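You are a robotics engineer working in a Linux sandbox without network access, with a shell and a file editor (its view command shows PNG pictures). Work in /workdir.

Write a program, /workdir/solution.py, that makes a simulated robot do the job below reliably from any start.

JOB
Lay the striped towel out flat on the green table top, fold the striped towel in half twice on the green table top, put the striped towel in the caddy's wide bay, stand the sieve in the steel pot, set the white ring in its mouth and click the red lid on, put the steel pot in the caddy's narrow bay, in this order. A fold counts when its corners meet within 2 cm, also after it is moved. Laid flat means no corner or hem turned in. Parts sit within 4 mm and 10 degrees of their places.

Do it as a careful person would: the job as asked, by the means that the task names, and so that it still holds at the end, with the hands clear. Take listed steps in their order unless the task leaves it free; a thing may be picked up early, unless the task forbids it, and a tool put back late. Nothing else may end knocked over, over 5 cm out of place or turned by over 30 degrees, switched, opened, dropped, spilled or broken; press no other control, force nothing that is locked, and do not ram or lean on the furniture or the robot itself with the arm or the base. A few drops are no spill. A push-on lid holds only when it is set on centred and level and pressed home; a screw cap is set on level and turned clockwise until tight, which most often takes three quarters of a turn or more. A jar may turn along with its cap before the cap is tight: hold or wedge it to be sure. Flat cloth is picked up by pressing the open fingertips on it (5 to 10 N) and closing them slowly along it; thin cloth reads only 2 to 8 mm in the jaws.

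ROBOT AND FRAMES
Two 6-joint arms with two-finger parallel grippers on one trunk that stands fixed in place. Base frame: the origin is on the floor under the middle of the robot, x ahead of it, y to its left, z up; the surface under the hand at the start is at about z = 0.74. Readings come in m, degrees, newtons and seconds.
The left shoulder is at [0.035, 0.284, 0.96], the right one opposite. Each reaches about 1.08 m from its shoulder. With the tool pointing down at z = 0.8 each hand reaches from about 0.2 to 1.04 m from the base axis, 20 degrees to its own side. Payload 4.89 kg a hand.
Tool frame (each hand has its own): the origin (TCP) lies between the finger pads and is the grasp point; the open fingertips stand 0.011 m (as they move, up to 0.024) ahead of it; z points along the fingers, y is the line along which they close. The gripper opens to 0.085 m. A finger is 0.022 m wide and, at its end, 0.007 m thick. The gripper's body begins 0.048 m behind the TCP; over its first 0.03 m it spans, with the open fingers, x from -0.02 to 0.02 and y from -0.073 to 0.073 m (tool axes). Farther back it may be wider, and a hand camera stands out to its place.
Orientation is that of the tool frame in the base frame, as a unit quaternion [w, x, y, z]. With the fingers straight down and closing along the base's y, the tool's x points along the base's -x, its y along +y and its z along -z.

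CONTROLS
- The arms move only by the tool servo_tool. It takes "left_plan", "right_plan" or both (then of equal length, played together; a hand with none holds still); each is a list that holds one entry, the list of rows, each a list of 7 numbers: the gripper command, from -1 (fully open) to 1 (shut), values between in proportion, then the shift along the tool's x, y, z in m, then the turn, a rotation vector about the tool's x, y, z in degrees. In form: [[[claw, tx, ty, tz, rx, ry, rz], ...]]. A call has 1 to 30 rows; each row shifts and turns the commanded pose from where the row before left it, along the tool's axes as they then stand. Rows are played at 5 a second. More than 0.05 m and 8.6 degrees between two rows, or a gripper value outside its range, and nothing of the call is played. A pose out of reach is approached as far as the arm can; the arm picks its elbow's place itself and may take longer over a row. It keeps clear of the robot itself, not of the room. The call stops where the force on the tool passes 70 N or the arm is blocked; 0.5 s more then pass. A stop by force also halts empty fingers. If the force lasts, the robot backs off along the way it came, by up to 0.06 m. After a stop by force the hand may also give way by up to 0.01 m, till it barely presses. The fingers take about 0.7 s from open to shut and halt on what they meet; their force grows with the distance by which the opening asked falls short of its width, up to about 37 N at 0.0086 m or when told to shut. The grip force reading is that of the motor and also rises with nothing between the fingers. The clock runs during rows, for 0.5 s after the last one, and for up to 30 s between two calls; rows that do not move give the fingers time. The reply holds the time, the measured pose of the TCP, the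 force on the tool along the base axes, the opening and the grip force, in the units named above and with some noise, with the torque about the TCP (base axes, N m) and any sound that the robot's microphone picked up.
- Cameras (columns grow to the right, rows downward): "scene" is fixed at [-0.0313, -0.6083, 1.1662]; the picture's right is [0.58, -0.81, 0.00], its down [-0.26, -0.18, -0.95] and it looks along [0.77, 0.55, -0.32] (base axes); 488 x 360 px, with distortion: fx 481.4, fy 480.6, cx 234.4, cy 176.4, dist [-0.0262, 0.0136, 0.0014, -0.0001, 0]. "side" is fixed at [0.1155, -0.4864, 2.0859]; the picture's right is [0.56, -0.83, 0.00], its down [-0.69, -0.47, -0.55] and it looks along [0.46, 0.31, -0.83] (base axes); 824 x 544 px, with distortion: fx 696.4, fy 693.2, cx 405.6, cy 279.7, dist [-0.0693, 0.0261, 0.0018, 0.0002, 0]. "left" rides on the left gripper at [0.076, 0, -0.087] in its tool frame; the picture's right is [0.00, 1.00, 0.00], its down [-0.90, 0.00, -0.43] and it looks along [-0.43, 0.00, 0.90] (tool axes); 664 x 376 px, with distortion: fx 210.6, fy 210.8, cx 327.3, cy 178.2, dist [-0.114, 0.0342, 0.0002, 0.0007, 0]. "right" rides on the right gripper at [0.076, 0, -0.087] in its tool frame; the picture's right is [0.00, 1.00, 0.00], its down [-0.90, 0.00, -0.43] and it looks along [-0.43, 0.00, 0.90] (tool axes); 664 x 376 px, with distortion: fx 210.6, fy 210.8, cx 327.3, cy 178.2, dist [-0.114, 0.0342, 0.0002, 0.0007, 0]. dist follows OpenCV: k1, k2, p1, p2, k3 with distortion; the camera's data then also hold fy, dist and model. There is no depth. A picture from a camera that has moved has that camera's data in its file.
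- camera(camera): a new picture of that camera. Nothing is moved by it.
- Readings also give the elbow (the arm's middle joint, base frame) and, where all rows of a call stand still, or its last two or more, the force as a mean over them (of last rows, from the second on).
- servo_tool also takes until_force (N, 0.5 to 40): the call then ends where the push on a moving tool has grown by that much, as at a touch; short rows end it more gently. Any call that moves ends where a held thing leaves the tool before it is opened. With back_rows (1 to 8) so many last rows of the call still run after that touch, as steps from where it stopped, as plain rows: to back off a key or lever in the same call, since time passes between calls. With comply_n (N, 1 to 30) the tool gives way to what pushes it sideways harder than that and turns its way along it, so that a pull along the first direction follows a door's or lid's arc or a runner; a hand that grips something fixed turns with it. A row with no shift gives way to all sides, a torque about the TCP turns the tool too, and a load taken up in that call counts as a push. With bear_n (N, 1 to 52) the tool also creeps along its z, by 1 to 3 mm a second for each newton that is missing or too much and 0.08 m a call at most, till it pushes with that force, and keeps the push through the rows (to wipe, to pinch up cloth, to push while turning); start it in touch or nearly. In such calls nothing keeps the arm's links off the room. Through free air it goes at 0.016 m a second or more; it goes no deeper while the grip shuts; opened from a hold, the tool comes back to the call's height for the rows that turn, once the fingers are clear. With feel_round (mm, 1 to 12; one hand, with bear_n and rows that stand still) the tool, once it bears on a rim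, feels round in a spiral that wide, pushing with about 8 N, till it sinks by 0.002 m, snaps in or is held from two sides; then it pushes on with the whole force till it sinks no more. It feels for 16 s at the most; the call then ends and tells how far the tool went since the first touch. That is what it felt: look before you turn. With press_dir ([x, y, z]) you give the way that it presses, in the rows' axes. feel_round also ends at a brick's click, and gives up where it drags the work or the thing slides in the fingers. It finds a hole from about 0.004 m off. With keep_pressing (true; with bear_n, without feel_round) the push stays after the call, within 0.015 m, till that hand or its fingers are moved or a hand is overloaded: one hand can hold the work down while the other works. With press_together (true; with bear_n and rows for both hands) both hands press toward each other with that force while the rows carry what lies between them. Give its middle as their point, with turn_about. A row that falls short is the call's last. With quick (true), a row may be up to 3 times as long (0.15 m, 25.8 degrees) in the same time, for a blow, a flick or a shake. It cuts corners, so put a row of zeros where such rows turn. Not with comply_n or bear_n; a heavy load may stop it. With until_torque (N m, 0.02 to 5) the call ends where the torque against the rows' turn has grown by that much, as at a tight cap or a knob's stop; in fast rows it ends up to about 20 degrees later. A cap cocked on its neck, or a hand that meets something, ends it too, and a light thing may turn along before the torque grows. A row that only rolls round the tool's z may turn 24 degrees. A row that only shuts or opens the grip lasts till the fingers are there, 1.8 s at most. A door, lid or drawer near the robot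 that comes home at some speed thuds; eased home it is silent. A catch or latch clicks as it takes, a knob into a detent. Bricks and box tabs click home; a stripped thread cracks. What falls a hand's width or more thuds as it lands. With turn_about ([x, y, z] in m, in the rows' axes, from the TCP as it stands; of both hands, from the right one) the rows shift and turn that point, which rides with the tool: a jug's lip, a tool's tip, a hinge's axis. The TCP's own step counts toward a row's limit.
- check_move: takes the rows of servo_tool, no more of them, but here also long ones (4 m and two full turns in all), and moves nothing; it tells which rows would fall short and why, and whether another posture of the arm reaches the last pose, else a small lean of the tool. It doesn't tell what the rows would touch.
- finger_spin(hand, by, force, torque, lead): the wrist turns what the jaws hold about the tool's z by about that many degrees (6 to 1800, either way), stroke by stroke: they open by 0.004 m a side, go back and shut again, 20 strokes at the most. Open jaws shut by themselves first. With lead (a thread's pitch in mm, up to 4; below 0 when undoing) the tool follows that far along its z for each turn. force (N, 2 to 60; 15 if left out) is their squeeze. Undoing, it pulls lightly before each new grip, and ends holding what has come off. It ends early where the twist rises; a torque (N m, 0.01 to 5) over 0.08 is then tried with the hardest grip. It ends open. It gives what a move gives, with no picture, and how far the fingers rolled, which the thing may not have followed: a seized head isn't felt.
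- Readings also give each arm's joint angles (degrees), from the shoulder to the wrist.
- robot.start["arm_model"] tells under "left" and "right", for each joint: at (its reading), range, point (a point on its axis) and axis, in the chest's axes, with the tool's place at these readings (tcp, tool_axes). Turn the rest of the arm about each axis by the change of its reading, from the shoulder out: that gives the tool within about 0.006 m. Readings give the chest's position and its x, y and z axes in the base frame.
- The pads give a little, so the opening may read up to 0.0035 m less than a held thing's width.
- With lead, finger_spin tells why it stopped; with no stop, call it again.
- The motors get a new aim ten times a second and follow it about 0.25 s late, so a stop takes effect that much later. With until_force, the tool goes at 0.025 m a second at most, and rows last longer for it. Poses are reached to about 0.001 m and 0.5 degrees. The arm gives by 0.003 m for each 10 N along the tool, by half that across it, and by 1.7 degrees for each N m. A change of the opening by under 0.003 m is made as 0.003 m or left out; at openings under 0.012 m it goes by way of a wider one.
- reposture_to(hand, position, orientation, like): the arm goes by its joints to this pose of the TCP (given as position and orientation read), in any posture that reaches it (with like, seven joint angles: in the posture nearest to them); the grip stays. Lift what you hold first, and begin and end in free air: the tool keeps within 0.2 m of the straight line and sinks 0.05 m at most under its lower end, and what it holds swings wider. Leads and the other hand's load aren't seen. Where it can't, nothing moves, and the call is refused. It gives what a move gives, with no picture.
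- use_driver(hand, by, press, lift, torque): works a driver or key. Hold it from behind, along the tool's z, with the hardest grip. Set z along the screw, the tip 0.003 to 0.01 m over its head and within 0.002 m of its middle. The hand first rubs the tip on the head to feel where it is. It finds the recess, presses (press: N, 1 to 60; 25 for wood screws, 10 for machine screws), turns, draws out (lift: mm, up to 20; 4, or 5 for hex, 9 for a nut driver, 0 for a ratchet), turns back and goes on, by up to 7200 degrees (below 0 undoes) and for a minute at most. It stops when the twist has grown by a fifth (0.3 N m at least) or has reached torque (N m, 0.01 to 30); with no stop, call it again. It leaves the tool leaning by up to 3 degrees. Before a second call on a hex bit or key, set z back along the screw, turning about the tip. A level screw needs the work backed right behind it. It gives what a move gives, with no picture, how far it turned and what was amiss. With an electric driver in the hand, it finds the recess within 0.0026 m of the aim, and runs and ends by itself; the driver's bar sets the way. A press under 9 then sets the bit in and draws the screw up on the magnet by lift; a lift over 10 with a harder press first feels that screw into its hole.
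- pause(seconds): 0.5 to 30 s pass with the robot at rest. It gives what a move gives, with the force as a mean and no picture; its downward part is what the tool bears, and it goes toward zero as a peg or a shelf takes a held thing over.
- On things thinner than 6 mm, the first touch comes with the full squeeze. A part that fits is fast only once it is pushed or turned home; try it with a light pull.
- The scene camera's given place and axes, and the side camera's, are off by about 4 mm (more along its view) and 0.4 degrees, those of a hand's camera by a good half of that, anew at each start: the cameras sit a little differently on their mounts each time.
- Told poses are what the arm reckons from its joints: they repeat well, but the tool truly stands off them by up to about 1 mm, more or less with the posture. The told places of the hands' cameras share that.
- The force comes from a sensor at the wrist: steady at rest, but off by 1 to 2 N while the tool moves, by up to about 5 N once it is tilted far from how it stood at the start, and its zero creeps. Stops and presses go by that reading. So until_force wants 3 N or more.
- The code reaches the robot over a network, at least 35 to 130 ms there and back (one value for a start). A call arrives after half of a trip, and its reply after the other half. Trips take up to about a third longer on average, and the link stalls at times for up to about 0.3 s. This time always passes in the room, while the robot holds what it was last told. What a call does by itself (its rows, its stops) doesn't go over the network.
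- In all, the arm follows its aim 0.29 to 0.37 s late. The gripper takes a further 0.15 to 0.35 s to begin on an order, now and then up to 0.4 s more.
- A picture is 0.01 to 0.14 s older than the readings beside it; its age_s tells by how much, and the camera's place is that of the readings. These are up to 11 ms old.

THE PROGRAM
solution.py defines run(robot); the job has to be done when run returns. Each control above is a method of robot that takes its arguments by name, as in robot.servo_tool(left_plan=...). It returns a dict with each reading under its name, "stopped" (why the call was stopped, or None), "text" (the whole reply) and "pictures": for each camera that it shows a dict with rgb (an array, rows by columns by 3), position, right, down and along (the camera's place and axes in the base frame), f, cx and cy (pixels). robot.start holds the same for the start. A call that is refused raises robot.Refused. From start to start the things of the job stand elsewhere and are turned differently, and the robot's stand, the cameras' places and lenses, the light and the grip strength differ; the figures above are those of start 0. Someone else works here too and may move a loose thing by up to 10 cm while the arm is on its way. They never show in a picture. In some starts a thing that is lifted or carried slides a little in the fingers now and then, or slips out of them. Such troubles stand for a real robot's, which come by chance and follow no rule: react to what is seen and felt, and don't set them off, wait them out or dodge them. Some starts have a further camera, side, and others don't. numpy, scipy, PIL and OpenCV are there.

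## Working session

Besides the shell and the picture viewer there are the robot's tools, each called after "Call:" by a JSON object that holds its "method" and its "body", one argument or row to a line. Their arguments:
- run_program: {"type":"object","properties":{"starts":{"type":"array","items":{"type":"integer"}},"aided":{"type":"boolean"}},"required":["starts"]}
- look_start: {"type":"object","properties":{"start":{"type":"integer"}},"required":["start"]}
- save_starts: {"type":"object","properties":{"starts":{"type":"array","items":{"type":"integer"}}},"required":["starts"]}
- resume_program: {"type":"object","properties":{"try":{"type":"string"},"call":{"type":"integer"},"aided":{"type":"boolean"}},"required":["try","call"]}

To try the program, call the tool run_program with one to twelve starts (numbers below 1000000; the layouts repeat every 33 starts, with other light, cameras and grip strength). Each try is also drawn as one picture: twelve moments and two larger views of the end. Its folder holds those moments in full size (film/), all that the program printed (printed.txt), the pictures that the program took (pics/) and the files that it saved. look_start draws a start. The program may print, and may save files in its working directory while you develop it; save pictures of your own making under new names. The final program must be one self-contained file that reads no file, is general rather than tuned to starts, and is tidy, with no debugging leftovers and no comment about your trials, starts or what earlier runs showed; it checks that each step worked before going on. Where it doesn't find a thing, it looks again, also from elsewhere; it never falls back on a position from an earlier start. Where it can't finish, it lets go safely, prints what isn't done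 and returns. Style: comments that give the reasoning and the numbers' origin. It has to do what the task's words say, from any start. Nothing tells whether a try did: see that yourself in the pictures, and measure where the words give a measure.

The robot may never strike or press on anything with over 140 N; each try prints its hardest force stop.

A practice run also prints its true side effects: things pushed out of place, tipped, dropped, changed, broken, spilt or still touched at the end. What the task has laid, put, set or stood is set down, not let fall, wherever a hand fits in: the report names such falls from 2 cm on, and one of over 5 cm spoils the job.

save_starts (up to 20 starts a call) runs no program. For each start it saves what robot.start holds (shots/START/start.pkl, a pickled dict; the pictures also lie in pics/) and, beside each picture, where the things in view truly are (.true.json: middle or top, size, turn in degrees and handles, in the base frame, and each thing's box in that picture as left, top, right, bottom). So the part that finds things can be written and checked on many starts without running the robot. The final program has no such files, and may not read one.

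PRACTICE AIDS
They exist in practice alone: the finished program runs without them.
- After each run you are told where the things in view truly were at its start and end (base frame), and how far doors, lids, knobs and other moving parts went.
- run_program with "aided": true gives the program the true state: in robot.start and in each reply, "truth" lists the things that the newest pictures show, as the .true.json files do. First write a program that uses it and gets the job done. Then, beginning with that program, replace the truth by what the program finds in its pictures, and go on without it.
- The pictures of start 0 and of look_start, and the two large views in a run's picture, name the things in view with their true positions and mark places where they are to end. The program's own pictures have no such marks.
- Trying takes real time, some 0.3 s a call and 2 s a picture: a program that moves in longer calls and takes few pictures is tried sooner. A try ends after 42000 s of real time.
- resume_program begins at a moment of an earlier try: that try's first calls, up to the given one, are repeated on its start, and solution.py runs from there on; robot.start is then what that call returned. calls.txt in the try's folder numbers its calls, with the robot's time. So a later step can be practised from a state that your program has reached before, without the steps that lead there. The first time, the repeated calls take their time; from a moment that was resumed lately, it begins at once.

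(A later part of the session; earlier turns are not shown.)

```bash
cd /workdir; sed -n 380,729p src/d_towel.py
```

```text
            self.fetch(towel)
        return self.look(self.middle)

    def laid_out(self, towel):
        """Whether the towel is flat, with a long hem to the table's edge and clear of the other things."""
        near_right, near_left = towel.frame()[:2]
        return towel.shaped(1) and near_left[1] - near_right[1] > 0.95 * TOWEL_LONG and self.in_lane(near_left, near_right)

    def spread(self, towel):
        """Lays the towel out from a long hem until it is flat. Where none shows, or where that has
        stopped helping, it is hung by a corner and laid out afresh."""
        patience, smoothings = 4, 3
        for _ in range(30):
            if self.laid_out(towel):
                if not (self.pinched and smoothings):
                    return towel
                # Pinched corners stay standing up by 1 to 2 cm. Laid over, they are drawn flat.
                near_right, near_left, far_left, far_right = towel.frame()
                self.lay_by_faces(near_left, near_right, unit(far_left + far_right - near_left - near_right))
                towel, smoothings = self.look(self.middle), smoothings - 1
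                continue
            before = towel.area
            hems = [e for e in towel.long_hems(towel.corners()) if all(p.possible() for p in hem_pinches(e))]
            if hems and patience > 0:
                self.lay_by_hem(hems[0])
                towel = self.look(self.middle)
                patience -= 1 if towel.area > min(before + 0.008, 0.88 * TOWEL_LONG * TOWEL_SHORT) else 2
            else:
                towel, patience = self.start_afresh(towel), 4
        raise Trouble("the towel doesn't lie flat")

    # ---- taking a hem by its faces. A pinch leaves a crease that stands up by 2 cm; this leaves none.

    def over(self, starts, layers, opening=0.0):
        """Brings the fingertips 5 cm over {hand: (xy, yaw)}."""
        return self.travel({h: [To(*low_pose(h, xy, layers * LAYER + 0.05, yaw, opening), opening), To()]
                            for h, (xy, yaw) in starts.items()})

    def slide(self, paths, layers):
        """Presses the fingertips on the cloth and slides it along {hand: [(xy, yaw), ...]}. The pads
        grip it better than the layers grip each other, and those better than the table."""
        arms = self.arms

        def station(hand, place, height, rows):
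            return To(*low_pose(hand, place[0], layers * PRESSED + height, place[1], arms.opening[hand]), rows=rows)

        # bear_n creeps slowly, so the rows themselves go as deep as the arm gives under its 5 N.
        arms.move({h: [station(h, path[0], 0.02, 2), station(h, path[0], 0.005, 2)] for h, path in paths.items()})
        arms.move({h: [station(h, path[0], -0.001, 1), To(rows=2)] + [station(h, p, -0.001, 3) for p in path[1:]] + [To()]
                   for h, path in paths.items()}, bear_n=5)
        arms.move({h: [To(arms.aim[h][0] + 0.015 * UP), To(arms.aim[h][0] + 0.06 * UP)] for h in paths})

    def take_at_edge(self, holds, corners, depth, layers):
        """Draws the near hem a little over the table's edge and takes it by its faces; `depth` leads
        from that hem to the far one. Gives the fingertips' places; [] if a grip was bad, None if a
        corner wasn't where it had been seen."""
        inward, along = unit(depth), across(unit(depth))
        yaws = [bearing(inward) + 90 * k.side for k in holds]
        # A single hand pulls on the middle of the folded towel's width, so as not to turn it.
        presses = [0.045 * inward + k.side * (0.025 if len(holds) > 1 else TOWEL_SHORT / 4) * along for k in holds]
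        self.over({k.hand: (c + p, yaw) for k, c, p, yaw in zip(holds, corners, presses, yaws)}, layers)
        pictures = [self.close_up(k.hand) for k in holds]
        seen = [corner_near(picture, c, -inward - k.side * along, TABLE_Z + layers * LAYER, self.front)
                for picture, k, c in zip(pictures, holds, corners)]
        if any(s is None or dist(s, c) > 0.02 for s, c in zip(seen, corners)):
            return None
        # Each hand goes by the edge as its own camera sees it.
        fronts = [edge_near(picture, self.front, s[1] - 0.03 * k.side) for picture, k, s in zip(pictures, holds, seen)]
        self.front = float(np.mean(fronts))
        grips = [s + k.side * k.inset * along for k, s in zip(holds, seen)]
        overhang = OVERHANG[layers] + self.further
        self.bite = overhang - GAP
        if len(holds) > 1:
            swing, y = -bearing(inward), (grips[0][1] + grips[1][1]) / 2
            goals = [np.array([x - overhang, y - k.side * dist(*grips) / 2]) for k, x in zip(holds, fronts)]
        else:
            # Askew, one side of the finger comes nearer to the edge than its middle.
            x = fronts[0] - overhang - 0.011 * abs(inward[1])
            swing, goals = 0, [grips[0] + (x - grips[0][0]) / inward[0] * inward]
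        spin = turn(UP, swing)[:2, :2]
        paths = {k.hand: [(s + p, yaw), (goal + spin @ (s + p - grip), yaw + swing)]
                 for k, s, p, yaw, grip, goal in zip(holds, seen, presses, yaws, grips, goals)}
        self.slide(paths, layers)
        inward = spin @ inward
        places = [goal + self.bite * inward for goal in goals]
        log('edge', fronts, [p.round(4).tolist() for p in places], bearing(inward))  #DBG
        if self.scoop(holds, places, inward, layers):
            return places
        # Pushed, cloth buckles, so it is pulled back on to the table by its far end.
        far = (dist(depth, 0) - 0.09) * inward
        paths = {h: [(path[-1][0] + far + k * inward, path[-1][1]) for k in (0, 0.045)] for h, path in paths.items()}
        self.over({h: path[0] for h, path in paths.items()}, layers)
        self.slide(paths, layers)
        return []

    def scoop(self, holds, places, inward, layers):
        """An overhanging hem droops by up to 45 degrees and doesn't slide on the pads. So the lower
        finger goes in under it, lifts it level, and stays there while the other comes down on it."""
        arms, wide = self.arms, 0.055 + 0.005 * layers
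        # Four layers that are gripped level and then bent up slide 8 mm on each other; gripped with
        # their ends bent up by 30 degrees, they come down again as they were.
        flattest = 60 if layers == 4 else 90
        near, under, shut, away = {}, {}, {}, {}
        for k, place in zip(holds, places):
            lean = next(a for a in range(flattest, 0, -2) if wrist_pitch(k.hand, *hem_pose(k.hand, place - 0.03 * inward, 0, a, inward, k.side)) < 268)

            def lower_finger(back, height, opening, rows, asked=None):
                p, axes = hem_pose(k.hand, place - back * inward, height, lean, inward, k.side)
                p = p + opening / 2 * axes[:, 1] * np.sign(axes[2, 1]) + (tip_length(0) - tip_length(opening)) * axes[:, 2]
                return To(p, axes, opening if asked is None else asked, rows)

            high = To(*hem_pose(k.hand, place - 0.04 * inward, 0.08, 35, inward, k.side), wide)
            # The top is 25 mm thick; any lower, the fingertip could hook under it.
            near[k.hand] = [high, lower_finger(0.028, -0.023, wide, 2), To()]
            under[k.hand] = [lower_finger(-0.002, -0.023, wide, 3), To(), lower_finger(0, 0.001, wide, 4)]
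            # The gripper follows some two rows later than the arm, so it is sent off as much earlier.
            shut[k.hand] = [To(opening=2 / 3 * wide, rows=2), lower_finger(0, 0.001, wide / 3, 4, 0), lower_finger(0, layers * LAYER / 2, 0, 2), To()]
            away[k.hand] = [To(opening=wide), To(at(place - 0.06 * inward, TABLE_Z + 0.01), rows=3), high]
            log('   lean', k.hand, lean)  #DBG
        arms.move(near, quick=True)
        if arms.move(under):
            dbg_pics(arms, list(under))  #DBG
            arms.move(shut)
            dbg_pics(arms, list(under))  #DBG
            if any(arms.width(h) > 0.0065 for h in shut):
                arms.pause()
            # A hem that drooped too far has rolled up in the jaws and reads 9 mm or more. Too little
            # means that a layer was too short to be caught.
            rolled = max(map(arms.width, shut)) > 0.0065 + 0.0005 * layers
            if not rolled and min(map(arms.width, shut)) > LEAST_GRIP[layers]:
                self.further = 0.0
                return True
            self.further = np.clip(self.further + (-0.003 if rolled else 0.003), -0.005, 0.006)
        arms.move(away)
        return False

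    @staticmethod
    def lift(hold, place, inward, height, ahead=0.0):
        """The way up from the edge. The fingers keep in line with the cloth, which hangs as a chain does."""
        return [To(*hem_pose(hold.hand, place + ahead * h / height * inward, h, lean, inward, hold.side), rows=3)
                for h, lean in ((0.03, 48), (0.075, 28), (height, 12))]

    def set_down(self, hands, way):
        """Opens and draws the jaws off a hem that is held just over its place. The lower finger lays it over."""
        arms, way = self.arms, 0.028 * unit(way)
        arms.move({h: [To(opening=0.02), To(), To(arms.aim[h][0] + way, rows=4), To(arms.aim[h][0] + way + 0.05 * UP, rows=2)]
                   for h in hands})

    # ---- folding

    def fold_over(self, towel, holds, layers, beyond):
        """Folds the near end of the towel onto its far end, and `beyond` past it."""
        arms, level = self.arms, TABLE_Z + layers * LAYER
        near_right, near_left, far_left, far_right = towel.frame()
        depth = (far_left + far_right - near_left - near_right) / 2
        inward, half = unit(depth), dist(depth, 0) / 2
        places = self.take_at_edge(holds, [near_right if k.side > 0 else near_left for k in holds], depth, layers)
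        if not places:
            return
        inward = AHEAD if len(holds) > 1 else inward
        along, hands = across(inward), [k.hand for k in holds]
        free = half - self.bite

        def station(k, xy, height, lean, rows):
            return To(*hem_pose(k.hand, xy, 2 * layers * LAYER + height, lean, inward, k.side), rows=rows)

        ways = {}
        for k, p in zip(holds, places):
            # Lifting the hem by half the length draws the far end in, so the crease comes 3 cm from the edge.
            crease = p + (0.03 + GAP) * inward
            ways[k.hand] = self.lift(k, p, inward, 1.08 * half) + [
                station(k, crease + 0.25 * free * inward, 0.93 * free, -5, 3),
                station(k, crease + 0.55 * free * inward, 0.68 * free, -20, 3),
                station(k, crease + (free - 0.04) * inward, 0.055, -30, 3), To()]
        if not (arms.move(ways) and self.holding(*hands)):
            return self.put_down()
        # The lower corners are in view now, and each hand goes by its own.
        ways, corners = {}, []
        for k, p in zip(holds, places):
            guess = p + (0.03 + GAP + half) * inward - k.side * k.inset * along
            corner = corner_near(self.close_up(k.hand), guess, inward - k.side * along, level, self.front)
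            corners.append(guess if corner is None else corner)
            # The sag of the overhang draws its corners in by 3 mm before the jaws close. The curve that
            # the cloth hangs in puts the hem 2 mm further; the right hand, less leant, leaves it 2 mm short.
            short = 0.002 if k.hand == "right" else -0.002
            end = corners[-1] + k.side * (k.inset - 0.003) * along + (beyond + short - self.bite) * inward
            ways[k.hand] = [station(k, end - 0.01 * inward, ABOVE + 0.02, -30, 3), station(k, end, ABOVE, -30, 3), To()]
            log('release', k.hand, end, np.degrees(np.arcsin(ways[k.hand][1].axes[0, 2])))  #DBG
        arms.move(ways)
        dbg_pics(arms, hands)  #DBG
        self.set_down(hands, at(inward, 0))
        dbg_pics(arms, hands)  #DBG
        if layers == 1:
            self.stroke(holds, corners)

    def stroke(self, holds, corners):
        """Passes the fingertips outward over the corners of the first fold, just clear of flat cloth.
        A corner that has stayed curled up would be turned in by the second fold."""
        ways = {}
        for k, corner in zip(holds, corners):
            outward = unit([1, -k.side])
            ways[k.hand] = [To(*low_pose(k.hand, corner - back * outward, 2 * LAYER + height, 90 * k.side), 0, rows)
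                            for back, height, rows in ((0.06, 0.04, 3), (0.06, 0.008, 2), (0.04, 0.002, 2), (0.008, 0.001, 3), (0.008, 0.05, 2))]
        self.arms.move(ways)

    def fold(self, towel, holds, layers, beyond=0.0):
        """Gives the towel after a fold, which is tried again as long as it leaves the towel as it was."""
        for _ in range(3):
            self.fold_over(towel, holds, layers, beyond)
            towel = self.look(np.array([self.front + 0.135, towel.centre[1]]), 1.02 if layers == 1 else 0.98, 2 * layers)
            if not (self.laid_out(towel) if layers == 1 else self.end_on(towel)):
                break
        return towel

    @staticmethod
    def end_on(towel):
        """Whether the towel is folded once and points at the table's edge."""
        near_right, _, _, far_right = towel.frame()
        return towel.shaped(2) and far_right[0] - near_right[0] > 0.92 * TOWEL_LONG

    def turn_strip(self, towel):
        """Turns the once folded towel under both hands, so that its right end comes to the table's edge."""
        near_right, near_left, far_left, far_right = towel.frame()
        length = (near_left + far_left - near_right - far_right) / 2
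        start, span = (near_right + far_right) / 2 + 0.045 * unit(length), dist(length, 0) - 0.08
        # The left arm has to pass the right wrist. In the arm model that leaves 6 cm at least if the
        # strip ends at this y, 8 degrees askew, and each hand presses 2.2 cm to its own side.
        y, askew, aside = np.clip(0.17, self.right + 0.1, self.left - 0.15), 8, 0.022
        paths = {"left": [], "right": []}
        for part in np.linspace(0, 1, 6):
            angle = bearing(length) + part * (askew - bearing(length))
            along = heading(angle)
            # The end's near corner slides along just behind the edge.
            x = self.front + 0.01 + along @ [0.045, TOWEL_SHORT / 4]
            xy = start + [min(1, 2 * part), part] * (np.array([x, y]) - start)
            paths["right"].append((xy - aside * across(along), angle))
            paths["left"].append((xy + span * along + aside * across(along), angle))
        self.over({h: path[0] for h, path in paths.items()}, 2, 0.05)
        self.slide(paths, 2)
        return self.look(np.array([self.front + 0.22, y + 0.02]), 1.13, 2)

    # ---- putting away

    def turn_packet(self, towel):
        """Turns the folded towel under the left hand's open fingertips until its hems face the table's
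        edge. Carried by its crease, its layers would fan out and come down up to 15 mm apart."""
        for _ in range(3):
            if not towel.shaped(4) or self.hems_on(towel):
                break
            by = wrap(180 - bearing(towel.open_end()))
            goal = np.array([self.front + 0.035 + TOWEL_LONG / 4, np.clip(0.15, self.right + 0.16, self.left - 0.16)])
            # The wrist turns as far to the one side of straight ahead as to the other.
            yaws = np.linspace(-by / 2, by / 2, 2 + int(abs(by)) // 50)
            path = [(towel.centre, yaws[0])] + [(goal, yaw) for yaw in yaws[1:]]
            self.over({"left": path[0]}, 4, 0.07)
            self.slide({"left": path}, 4)
            towel = self.look(goal, 0.98, 4)
            log('TURNED2', by)  #DBG
        return towel

    @staticmethod
    def hems_on(towel):
        """Whether the towel is folded twice and lies with its hems square to the table's edge."""
        return towel.shaped(4) and towel.open_end() @ AHEAD < -0.993 and towel.centre[1] < RIGHT_HANDS_REACH

    def carry_to(self, towel, caddy):
        """Lays the folded towel in the wide bay, crease first. False if it wasn't lifted."""
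        arms = self.arms
        near_right, near_left, far_left, far_right = towel.frame()
        depth = (far_left + far_right - near_left - near_right) / 2
        inward, length, width = unit(depth), dist(depth, 0), dist(near_left + far_left, near_right + far_right) / 2
        # As near to the four corners, which are on the left, as it can be held and still hang straight.
        aside = 0.012
        hold = Hold("right", -1, width / 2 - aside)
        places = self.take_at_edge([hold], [near_left], depth, 4)
        if not places:
            return False
        along = across(caddy.narrow_side)
        along = along * np.sign(along[0])
        hang = length - self.bite
        # The fingertips end 57 mm from the near wall, leaning by 22 degrees at most. That leaves the
        # crease 1 cm short of the far wall, and the finger's links clear of a pot in front of the caddy.
        end = caddy.wide_bay - (WIDE_BAY_SIZE[0] / 2 - 0.057) * along + aside * across(along)

        def station(ahead, height, lean, rows):
            return To(*hem_pose("right", end + ahead * along, CADDY_FLOOR + height, lean, along, hold.side), rows=rows)

        # The crease is carried 9 cm high, over the tallest of the parts.
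        way = self.lift(hold, places[0], inward, hang + 0.02, ahead=0.1)
        way.append(To(*hem_pose("right", places[0] + 0.14 * inward, hang + 0.09, 5, inward, hold.side), rows=3))
        way += [station(0.22, hang + 0.085, 5, 14), To(rows=2)]
        if arms.move({"right": way}) and self.holding("right"):
            dbg_pics(arms, ["right"])  #DBG
            # It comes down behind the far wall and is drawn in over it along the curve of a dragged
            # chain. With any slack, the lowest layer would bulge out backward and stay so.
            arms.move({"right": [station(0.22, hang + 0.005, 5, 4), station(0.18, 0.17, 10, 4), station(0.117, 0.13, 15, 4), station(0.06, 0.09, 22, 4),
                                 station(0.015, 0.048, 22, 4), station(0, 3 * LAYER + ABOVE, 22, 3), To()]})
            dbg_pics(arms, ["right"])  #DBG
            # The way back is upward, as the bay's wall is close behind.
            self.set_down(["right"], at(-along, 1))
            dbg_pics(arms, ["right"])  #DBG
        else:
            self.put_down()
        return True

    def stow(self, towel):
        """Gives the towel as it lies after it has been put in the wide bay, and whether it is neatly inside."""
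        for _ in range(3):
            towel = self.turn_packet(towel)
            if not self.hems_on(towel):
                return towel, False
            self.park("left")
            if self.carry_to(towel, self.find_caddy()):
                break
            towel = self.look(towel.centre, 0.98, 4)
        caddy = self.find_caddy()
        towel = Towel(Map(caddy.picture, TABLE_Z + CADDY_FLOOR + 4 * LAYER))
        dbg_towel(towel)  #DBG
        if towel.found and caddy.holds(towel.rim):
            return towel, towel.shaped(4)
        return self.look(self.middle), False

    # ---- the whole

    def do(self):
        """Whenever a check fails, the towel is shaken out and begun again."""
        towel = self.survey()
        for attempt in range(5):
            towel = self.spread(self.start_afresh(towel) if attempt else towel)
            log('FLAT')  #DBG
            towel = self.fold(towel, LONG_HEM, 1)
            log('FOLD1')  #DBG
            if not towel.shaped(2):
                continue
            towel = self.turn_strip(towel)
            log('TURNED')  #DBG
            if not self.end_on(towel):
                continue
            # One hand holds the end near its middle. Laying the folded towel in the bay takes its upper
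            # half back by 3 mm; most of that is given in advance.
            towel = self.fold(towel, [Hold("left", 1, 0.06)], 2, beyond=0.002)
            log('FOLD2')  #DBG
            if not towel.shaped(4):
                continue
            towel, neat = self.stow(towel)
            log('STOWED', neat)  #DBG
            neat = neat and not (attempt == 0 and VAR.get('redo'))  #DBG
            if neat:
                return
        raise Trouble("the towel's corners don't meet")
```

```bash
cd /workdir; cat src/e_parts_see.py src/f_parts.py
```

```text
# ----------------------------------------------------------------------------------------------
# Seeing the round parts and the caddy
# ----------------------------------------------------------------------------------------------

class Part:
    """A round part. `face` is the height of the circle that outlines it from above, `width` what
    the jaws close on, and `bite` how far the fingertips go down past its top."""

    def __init__(self, name, radius, face, height, width, bite):
        self.name, self.radius, self.face = name, radius, face
        self.height, self.width, self.bite = height, width, bite


# Measured on the parts. The sieve is held by its knob; the ring by its 8 mm flange alone, so that
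# the fingertips stay over the pot's rim.
SIEVE = Part("sieve", 0.019, 0.006, 0.049, 0.012, 0.007)
RING = Part("ring", 0.024, 0.014, 0.014, 0.048, 0.0065)
LID = Part("lid", 0.027, 0.021, 0.021, 0.054, 0.015)
POT = Part("pot", 0.024, 0.056, 0.056, 0.048, 0.025)

# The caddy's outer size, rim and floor heights, and its divider and bays as offsets from its middle.
CADDY_SIZE, CADDY_RIM, CADDY_FLOOR = 0.26, 0.032, 0.005
DIVIDER, NARROW_BAY, WIDE_BAY = 0.0525, 0.09, -0.037
WIDE_BAY_SIZE = (0.248, 0.174)

# The right hand works no further left than this, well away from the parked left one.
RIGHT_HANDS_SIDE = 0.15


def around(xy, half):
    return xy[0] - half, xy[0] + half, xy[1] - half, xy[1] + half


def band_share(view, layer, inner, outer):
    """For every place, the share of the band between two radii round it that lies on the layer."""
    n = int(view.px(outer)) + 1
    r = np.hypot(*np.mgrid[-n:n + 1, -n:n + 1]) * view.cell
    kernel = ((r >= inner) & (r <= outer)).astype(np.float32)
    share = cv2.filter2D(layer.astype(np.float32), -1, kernel / kernel.sum(), borderType=cv2.BORDER_CONSTANT)
    return np.clip(share, 0, 1)


def spot(picture, part, foot=TABLE_Z):
    """Where a part with its foot at that height is, to about 2 mm, or None.

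    It is a disc of its own size and colour. The ring is light and has a hole. The pot has a grey rim
    round whatever it mirrors. Glare may bleach the sieve's disc, but some brass always shows.
    """
    view = Map(picture, foot + part.face, around(picture["position"], 0.33), 0.0015)
    grey = view.seen & (view.green > -0.9) & (view.green < 0.55) & (np.abs(view.warm) < 0.33)
    other = view.seen & ~view.table & ~view.red
    colour, r = {SIEVE: other, POT: other, LID: view.seen & view.red, RING: grey & (view.light > -0.1)}[part], part.radius

    def share(layer, inner, outer, enough=1.0):
        return np.minimum(1, band_share(view, layer, inner, outer) / enough)

    score = share(colour, r - 0.0045, r - 0.0015) * share(~(grey if part is POT else colour), r + 0.002, r + 0.007)
    score *= share(~colour, 0, 0.45 * r, 0.3) if part is RING else share(colour, 0, 0.45 * r) ** 3
    if part is POT:
        score *= share(grey, r - 0.003, r - 0.001)
    if part is SIEVE:
        score *= share(view.brass, 0, 0.03, 0.03)
    if part is not LID:
        score *= share(view.table, r + 0.002, r + 0.012, 0.6)
    best = np.unravel_index(score.argmax(), score.shape)
    return view.place(best) if score[best] > 0.5 else None


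def centre(picture, part, xy, foot=TABLE_Z):
    """The middle of the part's outline to about 0.2 mm, in a picture from right above it.

    Along each ray the edge is where the colour has gone half the way from the part's to the table's.
    The mix of channels is about zero for any grey, so that highlights on metal don't move the edge.
    """
    mix = cv2.GaussianBlur(picture["rgb"].astype(np.float32), (0, 0), 0.5) @ np.float32(
        [1, -0.9, 0] if part is SIEVE else [0.5, -1, 0.5])
    rays = np.array([heading(a) for a in range(0, 360, 4)])
    radii = part.radius + np.linspace(-0.003, 0.004, 36)
    for _ in range(3):
        points = np.dstack([xy + rays[:, None] * radii[:, None], np.full((len(rays), len(radii)), foot + part.face)])
        profile = cv2.remap(mix, np.nan_to_num(project(picture, points)).astype(np.float32), None, cv2.INTER_LINEAR)
        inside, outside = profile[:, :5].mean(1), profile[:, -6:].mean(1)
        step = np.maximum(inside - outside, 1e-3)
        edge = radii[0] + np.clip((profile - outside[:, None]) / step[:, None], 0, 1).mean(1) * np.ptp(radii)
        # Rays that end on the floor or on a neighbour have less contrast, and are left out.
        good = step > 0.5 * np.median(step)
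        model = np.column_stack([rays, np.ones(len(rays))])
        for _ in range(3):
            fit = np.linalg.lstsq(model[good], edge[good], rcond=None)[0]
            miss = np.abs(model @ fit - edge)
            good &= miss <= 3 * np.median(miss[good]) + 1e-4
        xy = xy + fit[:2]
    log('centre', part.name, xy, fit[2], good.mean(), miss[good].std())  #DBG
    return xy


class Caddy:
    """The caddy in a picture from above it: a brown square on the table, with a divider off its middle."""

    def __init__(self, picture):
        self.picture = picture
        view = Map(picture, TABLE_Z + CADDY_RIM, (0.5, 1.26, -0.6, RIGHT_HANDS_SIDE + 0.1))
        wood = view.seen & (view.warm > 0.45) & (np.abs(view.green - 0.1) < 0.5) & view.top()
        squares = []
        for blob in blobs(grow(shrink(wood, 1), 1), 0.01 / view.cell ** 2):
            middle, size, angle = cv2.minAreaRect(outline(blob).astype(np.float32))
            squares.append((np.abs(np.array(size) * view.cell - CADDY_SIZE).max(), middle, angle))
        miss, middle, angle = min(squares, default=(1, None, None))
        log('caddy', miss)  #DBG
        self.found = bool(squares)
        self.whole = miss < 0.012
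        if not self.found:
            return
        self.centre = view.place(middle)
        offsets, along = np.meshgrid(DIVIDER + np.linspace(-0.014, 0.014, 15), np.linspace(-0.1, 0.1, 50))

        def ridge(side):
            """How strongly a light line with dark flanks runs across the caddy on that side."""
            xy = self.centre + offsets[..., None] * side + along[..., None] * across(side)
            return np.ptp(np.median(view.sample(view.light, xy), 0)) * (view.sample(wood, xy).mean() > 0.5)

        self.narrow_side = max((heading(angle + a) for a in range(0, 360, 90)), key=ridge)
        log('caddy', self.centre, self.narrow_side, np.array([ridge(heading(angle + a)) for a in range(0, 360, 90)]))  #DBG
        self.narrow_bay = self.centre + NARROW_BAY * self.narrow_side
        self.wide_bay = self.centre + WIDE_BAY * self.narrow_side

    def holds(self, places):
        """Whether all these places are within the wide bay's walls."""
        offsets = (places - self.wide_bay) @ np.array([across(self.narrow_side), self.narrow_side]).T
        return bool((np.abs(offsets) < np.array(WIDE_BAY_SIZE) / 2 + 0.004).all())

    def rim(self):
        corners = [self.centre + CADDY_SIZE / 2 ** 0.5 * heading(bearing(self.narrow_side) + a) for a in range(45, 406, 90)]
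        return np.concatenate([np.linspace(a, b, 27) for a, b in zip(corners, corners[1:])])
# ----------------------------------------------------------------------------------------------
# Putting the pot together, with the right hand
# ----------------------------------------------------------------------------------------------

EYE = np.array([0.076, 0.0, -0.087])    # the hand's camera in the tool frame
EYE_HEIGHT = 0.18                       # over what it measures; the held sieve then clears the pot by 3 cm

# Where each part's foot is once it is in place, over the pot's own foot: the sieve on the pot's floor,
# the ring with its skirt in the mouth, the lid over the ring.
SEAT = {SIEVE: 0.004, RING: 0.05, LID: 0.047}


class PotJob:
    def __init__(self, arms):
        self.arms = arms
        self.bias = np.zeros(2)         # the camera's error, along the tool's x and y
        self.seen_at = {}
        self.caddy = None
        self.top = POT                  # the uppermost part of the pot as far as it is built
        self.picture = self.load = None
        self.offset = self.sunk = 0.0
        self.snapped = False

    def go(self, *way, **options):
        whole = self.arms.move({"right": list(way)}, **options)
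        self.snapped |= any(word in self.arms.heard() for word in ("snap", "click"))
        return whole

    def yaw(self):
        return 45 + wrap(bearing(self.arms.aim["right"][1][:, 1]) - 135)

    def foot(self, part):
        return TABLE_Z + (SEAT.get(part, 0) if part is self.top else 0)

    # ---- looking

    def look_down(self, xy, z, yaw, opening=None):
        """A picture with the camera right over xy at height z."""
        p, axes = carry_pose("right", (xy[0], min(xy[1], RIGHT_HANDS_SIDE), z) - hand_axes(yaw) @ EYE, yaw)
        now = self.arms.aim["right"][0]
        rise = [To(at(now, min(p[2], TABLE_Z + 0.14)))] if now[2] < min(p[2], TABLE_Z + 0.14) - 0.01 else []
        self.go(*rise, To(p, axes, opening), To(), quick=not self.load)
        self.picture = self.arms.picture("right")
        return self.picture

    def find_caddy(self):
        """The caddy, seen from just inside its near wall: from there its outline is its rim alone."""
        guesses = [self.caddy] if self.caddy else [Caddy(self.arms.robot.start["pictures"][h]) for h in HANDS[::-1]]
        places = [c.centre for c in guesses if c.found] + [(0.85, y) for y in (-0.25, 0.0)]
        for xy in places:
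            for z in (1.12, 1.15):
                caddy = Caddy(self.look_down(np.array(xy) - [0.1, 0], z, 0, OPEN))
                if not caddy.found:
                    break
                self.caddy = caddy
                if caddy.whole and dist(caddy.centre, self.picture["position"][:2]) < 0.18:
                    return caddy
                xy = caddy.centre
        raise Trouble("the caddy wasn't found")

    def locate(self, part, yaw=None):
        """The part's middle, measured from right above it; it is searched for if it isn't where it was."""
        foot, yaw = self.foot(part), np.clip(self.yaw(), -90, 90) if yaw is None else yaw
        lookouts = [(0.68, -0.22), (0.7, -0.02), (0.66, -0.35), (0.8, -0.2), (0.78, 0.15)]
        xy = self.seen_at.get(part)
        for _ in range(12):
            if xy is not None:
                picture = self.look_down(xy, foot + part.face + EYE_HEIGHT, yaw)
            elif lookouts:
                picture = self.look_down(lookouts.pop(0), TABLE_Z + 0.32, 0)
            else:
                break
            close, xy = xy is not None, spot(picture, part, foot)
            if close and xy is not None and dist(xy, picture["position"][:2]) < 0.012:
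                self.seen_at[part] = centre(picture, part, xy, foot) - hand_axes(yaw)[:2, :2] @ self.bias
                dbg_part(part, self.seen_at[part])  #DBG
                return self.seen_at[part]
            if not close:
                for other in (SIEVE, RING, LID, POT):
                    place = spot(picture, other, self.foot(other))
                    self.seen_at[other] = self.seen_at.get(other) if place is None else place
        raise Trouble(f"the {part.name} wasn't found standing on the table")

    def calibrate(self):
        """The camera sits some 2 mm off its stated place. That error turns with the hand, so half the
        difference between two opposite looks at the pot gives it."""
        for _ in range(3):
            places = [self.locate(POT, yaw) for yaw in (-90, 90)]
            if dist(*places) < 0.016:
                self.bias = hand_axes(90)[:2, :2].T @ (places[1] - places[0]) / 2
                self.seen_at[POT] = np.mean(places, 0)
                log('bias', self.bias)  #DBG
                return
        raise Trouble("the pot didn't stay where it was seen")

    def clear_yaw(self, part, xy):
        """The closing line that keeps the fingers' links (6.5 cm to each side) clear of the neighbours."""
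        things = [(p, 0) for p in self.caddy.rim()]
        for other in (SIEVE, RING, LID, POT):
            place = spot(self.picture, other, self.foot(other))
            if place is not None and dist(place, xy) > 0.03:
                things.append((place, other.radius))

        def room(yaw):
            line = xy + np.outer(np.linspace(-0.055, 0.055, 12), heading(yaw + 90))
            gap = min(np.linalg.norm(line - p, axis=1).min() - r for p, r in things)
            return min(gap, 0.035) - 2e-5 * abs(yaw - self.yaw())

        return max(range(-90, 91, 10), key=room)

    # ---- handling

    def grip_height(self, part, foot):
        return foot + part.height - part.bite + tip_length(part.width)

    def height(self):
        return self.arms.pose("right")[0][2]

    def holds(self, part):
        """The pads give, so the opening reads up to 3.5 mm under the width."""
        return -0.005 < self.arms.width("right") - part.width < 0.002

    def home_in(self, xy, z):
        """Takes out what the rows' rounding has left; the arm doesn't answer to less than 0.6 mm."""
        miss = at(xy, z) - self.arms.pose("right")[0]
        if np.abs(miss[:2]).max() > 0.0006:
            self.go(To(self.arms.aim["right"][0] + 0.8 * miss))

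    def lower(self, z):
        """Goes straight down to z or to the first touch; True if there was no touch."""
        return self.go(To(self.arms.aim["right"][0] + (z - self.height()) * UP), until_force=4)

    def release(self, part):
        self.load = None
        # Inside the pot's 43 mm mouth the fingers have room to open by 5 mm.
        self.go(To(opening=part.width + (0.005 if part is SIEVE else 0.012)))
        self.go(To(at(self.arms.aim["right"][0], max(self.height() + 0.03, TABLE_Z + 0.11)), rows=3))

    def pick(self, part):
        xy = self.locate(part)
        axes, z = hand_axes(self.clear_yaw(part, xy)), self.grip_height(part, self.foot(part))
        above = z + part.bite + 0.007
        self.go(To(at(xy, max(z + 0.06, TABLE_Z + 0.11)), axes, part.width + 0.016), To(at(xy, above), rows=2), To())
        self.home_in(xy, above)
        if self.lower(z):
            self.go(To(opening=part.width + 0.003), To(opening=0), To())
            if self.holds(part):
                # The jaws centre the part along their closing line; across it, it stays where it was.
                p, axes = self.arms.pose("right")
                self.load, self.offset = part, (xy - p[:2]) @ axes[:2, 0]
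                self.sunk = z - p[2]
                return True
        self.release(part)
        return False

    def put_back(self, part):
        """Stands the held part where it was taken from."""
        xy, z = self.seen_at[part], self.grip_height(part, self.foot(part))
        self.go(To(at(self.arms.aim["right"][0], TABLE_Z + 0.15)), To(at(xy, TABLE_Z + 0.15)), To(at(xy, z + 0.02)))
        self.lower(z - 0.015)
        self.release(part)

    def let_go(self):
        if self.load:
            self.put_back(self.load)

    def set_on(self, part):
        """Lowers the held part onto the pot; True if it has gone down to its seat."""
        xy = self.locate(self.top)
        if not self.holds(part):
            return False
        xy = xy - self.offset * self.arms.aim["right"][1][:2, 0]
        seat = self.grip_height(part, TABLE_Z + SEAT[part]) - self.sunk
        above = self.grip_height(part, self.foot(self.top) + self.top.height + 0.005)
        self.go(To(at(xy, above + 0.015)), To(at(xy, above), rows=2), To())
        self.home_in(xy, above)
        if part is SIEVE:
            # The fingers thicken 7 mm above their tips and would jam in the mouth, so they stop 4 mm
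            # inside it, and the sieve settles the last 6 mm by itself.
            self.lower(seat + 0.006)
            log('gap', part.name, self.height() - seat)  #DBG
            return self.holds(part) and self.height() - seat < 0.01
        self.lower(seat - 0.004)
        log('gap', part.name, self.height() - seat)  #DBG
        # The play is under half a millimetre, so the way in is mostly found by feel; the lid has to
        # find it twice, over the ring and over the pot's rim.
        for _ in range(3):
            if self.holds(part) and 0.004 < self.height() - seat < 0.02:
                self.go(To(rows=5), bear_n=8, feel_round=3)
                log('gap felt', part.name, self.height() - seat)  #DBG
        return self.holds(part) and self.height() - seat < 0.004

    def press(self, newtons):
        """Bears down, then takes back the arm's give of 0.3 mm for each newton."""
        self.go(To(rows=6), bear_n=newtons)
        self.go(To(self.arms.aim["right"][0] + 0.0003 * newtons * UP))

    def touch_top(self, opening, newtons):
        """Presses the fingertips on the uppermost part; gives how far it stands over its seat."""
        xy = self.seen_at[self.top]
        z = self.foot(self.top) + self.top.height + tip_length(opening)
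        self.go(To(at(xy, z + 0.04), opening=opening), To(rows=4), To(at(xy, z + 0.012)))
        self.lower(z - 0.004)
        self.press(newtons)
        proud = self.height() - z
        log('proud', self.top.name, proud)  #DBG
        self.go(To(at(xy, z + 0.04)))
        return proud

    def fit(self, part, under):
        """Takes a part to its seat on the part under it, and checks it there."""
        for _ in range(6):
            if self.load is not part and not self.pick(part):
                continue
            self.top, self.snapped = under, False
            if not self.set_on(part):
                self.put_back(part) if self.holds(part) else self.release(part)
                continue
            if part is LID:
                # It begins to slide in the jaws at about 30 N; more is given with the fingertips.
                self.press(22)
            self.release(part)
            if part is SIEVE:
                xy = self.locate(POT)
                knob = Map(self.picture, TABLE_Z + SEAT[SIEVE] + SIEVE.height, around(xy, 0.006), 0.0005)
                log('knob', (knob.warm > 0.27).mean())  #DBG
                if (knob.warm > 0.27).mean() > 0.3:
                    return
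                continue
            self.top, self.seen_at[part] = part, self.seen_at[under]
            self.locate(part)
            # Opened by 32 mm, the fingertips stand on the ring's flange.
            if part is RING and self.touch_top(0.032, 8) < 0.002:
                return
            if part is LID and (self.snapped or self.touch_top(0, 50) < 0.002):
                return
        raise Trouble(f"the {part.name} isn't seated")

    def assemble(self):
        self.find_caddy()
        self.calibrate()
        for part, under in ((SIEVE, POT), (RING, POT), (LID, RING)):
            self.fit(part, under)
            dbg_parts(self.arms)  #DBG

    def stow(self):
        """Lifts the pot by its lid, which also tries the lid, and stands it in the narrow bay."""
        foot = TABLE_Z + CADDY_FLOOR + SEAT[LID]
        for _ in range(4):
            caddy = self.find_caddy()
            if not self.pick(LID):
                continue
            floor = self.grip_height(LID, foot) - self.sunk
            xy, clear = caddy.narrow_bay - hand_axes(0)[:2, :2] @ self.bias, floor + CADDY_RIM + 0.01
            self.go(To(at(self.arms.aim["right"][0], clear), rows=3), To(at(xy, clear), rows=8), To())
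            if not self.holds(LID):
                self.release(LID)
                continue
            if self.lower(floor - 0.006):
                # Nothing has met the floor, so the lid has come off by itself.
                self.seen_at[RING] = self.seen_at[LID]
                self.fit(LID, RING)
                continue
            log('floor', self.height() - floor)  #DBG
            if self.height() > floor + 0.012:
                self.put_back(LID)
                continue
            self.release(LID)
            place = spot(self.look_down(xy, foot + LID.face + EYE_HEIGHT, self.yaw()), LID, foot)
            dbg_parts(self.arms)  #DBG
            if place is not None and abs((place - xy) @ caddy.narrow_side) < 0.015:
                return
        raise Trouble("the pot isn't in the narrow bay")
```

```bash
cd /workdir; cat src/y_main.py src/z_debug.py dev/build.py; ls dev
```

```text
# ----------------------------------------------------------------------------------------------
# The job
# ----------------------------------------------------------------------------------------------

def run(robot):
    VAR.update(variant())  #DBG
    arms = Arms(robot)
    pot = PotJob(arms)
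    towel = TowelJob(arms, pot.find_caddy)
    steps = [("folding the towel and putting it in the wide bay", towel.do, towel.put_down),
             ("putting the pot together", pot.assemble, pot.let_go),
             ("putting the pot in the narrow bay", pot.stow, pot.let_go)]
    for done, (_, step, let_go) in enumerate(steps):
        try:
            step()
        except (Trouble, robot.Refused) as trouble:
            print(f"Stopped, as {trouble}. Not done:", "; ".join(name for name, *_ in steps[done:]))
            log('TROUBLE', trouble)  #DBG
            let_go()
            break
    else:
        print("The job is done.")
        log('DONE')  #DBG
    towel.park(*HANDS)
def draw_towel(t, corners=(), label='', marks=(), box=(0.58,1.14,-0.14,0.58), k=1.0):
    v=t.view; im=v.rgb[:,:,::-1].copy(); im[~v.seen]//=3
    im=cv2.resize(im,None,fx=k,fy=k,interpolation=cv2.INTER_CUBIC)
    P=lambda xy:(int(round(((xy[1]-v.origin[1])/v.cell+.5)*k-.5)),int(round(((xy[0]-v.origin[0])/v.cell+.5)*k-.5)))
    if t.found:
        cv2.polylines(im,[np.array([P(p) for p in t.rim])],True,(255,0,255),1)
        for c in corners:
            cv2.line(im,P(c.xy),P(c.xy+0.03*c.short),(0,0,255),1); cv2.line(im,P(c.xy),P(c.xy+0.05*c.long),(0,255,255),1)
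            cv2.putText(im,f'{c.score:.2f}',P(c.xy-0.02*c.inward-[0,0.02]),0,0.35,(0,0,0),1)
    for m in marks: cv2.circle(im,P(m),3,(0,0,255),1)
    a=P((box[0],box[2])); b=P((box[1],box[3])); im=im[max(a[1],0):b[1],max(a[0],0):b[0]].copy()
    cv2.putText(im,label,(3,12),0,0.4,(0,0,0),3); cv2.putText(im,label,(3,12),0,0.4,(0,255,255),1)
    return im


import time as _time, os as _os, json as _json
np.set_printoptions(precision=4, suppress=True, linewidth=200)
_DBG = {'n': 0, 't': 0.0, 'k': 0, 'quiet': False}
RESUME = False
VAR = {}
def log(*a):
    if _DBG['quiet']: return
    with open('log.txt', 'a') as f:
        print(*[np.round(x, 4).tolist() if isinstance(x, (np.ndarray, np.floating, float)) else x for x in a], file=f)
def dbg_call(arms, what, hands):
    r = arms.reply; _DBG['n'] += 1
    extra = [l for l in r['text'].split('\n') if not l.startswith(('left_', 'right_', 'chest', 'time_s')) and 'joints allow' not in l]
    log(f"[{_DBG['n']}] t={r['time_s']} +{r['time_s']-_DBG['t']:.1f} {what}", *[f"| {h[0]} {r[h+'_position']} e={np.round(1000*(arms.pose(h)[0]-arms.aim[h][0]),1).tolist()} F={np.round(arms.force(h),1).tolist()} w={r[h+'_gripper_width']}" for h in hands], *(['!!', r['stopped']] if r['stopped'] else []), *extra)
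    _DBG['t'] = r['time_s']
    if r['time_s'] > VAR.get('limit', 1e9): VAR['limit'] = 1e9; raise Trouble('dev time limit')
def dbg_picture(camera, r):
    _DBG['n'] += 1; log(f"[{_DBG['n']}] cam {camera}")
    _DBG['truth'] = {x['name']: x for x in r.get('truth', [])}
    for x in r.get('truth', []):
        if 'towel' in x['name'] and not _DBG.get('notowel'):
            c = np.array(x['own_corners']); d = lambda i, j: round(1000*dist(c[i], c[j]))
            log('   TRUE', c, 'open', x['lies_open'], 'top', x['top_z'], 'd01,23,03,12,02,13', [d(0,1), d(2,3), d(0,3), d(1,2), d(0,2), d(1,3)])
def dbg_truth(arms):
    if 'truth' in arms.robot.start: arms.picture('scene')
def dbg_towel(t, name=''):
    _DBG['k'] += 1
    tr = _DBG.get('truth', {}).get('striped towel')
    cv2.imwrite(f"v{_DBG['n']:03d}.png", draw_towel(t, t.corners() if t.found else (), f"{_DBG['n']} {t.area/0.108:.2f}" if t.found else '', marks=tr['own_corners'] if tr else (), k=1.5))
_PN = {'sieve': 'brass sieve', 'ring': 'splash ring', 'lid': 'washer lid', 'pot': 'steel pot'}
def dbg_part(part, xy):
    t = _DBG.get('truth', {}).get(_PN[part.name])
    if t: log('   PART', part.name, 'err mm', np.round(1000*(xy - t['centre'][:2]), 1))
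def dbg_parts(arms):
    if 'truth' not in arms.robot.start: return
    arms.picture('right')
    for k, n in _PN.items():
        t = _DBG['truth'].get(n)
        if t: log('   TRUE', k, t['centre'], t['tilt'], t['foot_top_z'])
def dbg_pics(arms, cams):
    for c in cams:
        try: arms.picture(c)
        except Exception as e: log('nocam', c)
def dbg_corner(view, cloth, guess, corner, bare):
    tr = _DBG.get('truth', {}).get('striped towel')
    im = view.rgb[:, :, ::-1].copy(); k = 2
    im = cv2.resize(im, None, fx=k, fy=k, interpolation=cv2.INTER_CUBIC)
    P = lambda xy: (int(round(((xy[1]-view.origin[1])/view.cell+.5)*k-.5)), int(round(((xy[0]-view.origin[0])/view.cell+.5)*k-.5)))
    cv2.polylines(im, [np.array([P(p) for p in view.place(outline(cloth))])], True, (255, 0, 255), 1)
    cv2.circle(im, P(corner), 5, (0, 255, 255), 1)
    err = ''
    if tr:
        for c in tr['own_corners']: cv2.circle(im, P(c), 3, (0, 0, 255), 1)
        err = np.round(1000*min((corner - c[:2] for c in tr['own_corners']), key=np.linalg.norm))
    log('   corner', corner, 'vs guess', np.round(1000*(corner-guess)), 'vs true', err, 'bare', bare)
    cv2.imwrite(f"c{_DBG['n']:03d}.png", im)
def variant():
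    import fcntl
    try:
        with open('/tmp/ctr','r+') as f:
            fcntl.flock(f,fcntl.LOCK_EX); v=int(f.read()); f.seek(0); f.write(str(v+1))
        out=_json.load(open('/tmp/var.json')); out=out[v%len(out)]
    except Exception: out={}
    log(out); return out
import sys,re
final='final' in sys.argv
main=[a for a in sys.argv[1:] if a.endswith('.py')] or ['src/y_main.py']
import glob
parts=sorted(f for f in glob.glob('/workdir/src/[0a-x]_*.py'))+main+([] if final else ['/workdir/src/z_debug.py'])
s=''
for f in parts:
    t=open(f).read()
    if final: t=''.join(l for l in t.splitlines(True) if not l.rstrip().endswith('#DBG'))
    s+=t.rstrip('\n')+'\n\n\n'
s=s.rstrip('\n')+'\n'
compile(s,'solution.py','exec'); open('/workdir/solution.py','w').write(s); print(len(s.splitlines()),'lines')
base0.py
base1.py
bay.py
build.py
calib.py
calib2.py
chk.py
crop.py
d_towel_019.py
d_towel_020.py
d_towel_023.py
d_towel_024.py
d_towel_025.py
d_towel_026.py
d_towel_027.py
dbg_trials_026.py
e1.py
e2.py
e3.py
e4.py
e5.py
e6.py
e7.py
f1.py
f1b.py
f2.py
fake.py
fake2.py
fingers.py
fingers2.py
grabs.py
hems.py
inbay.py
kin.py
l.sh
lastlay.py
m.png
m2.png
mont.py
offs.py
offs2.py
old_d_towel.py
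p1.py
p2.py
pick.py
pick2.py
pick3.py
ps.sh
s.sh
seq.py
stage.py
story.py
t1.py
t2.py
t3.py
t4.py
track.py
track2.py
trials.py
util.py
x1.py
x2.py
```

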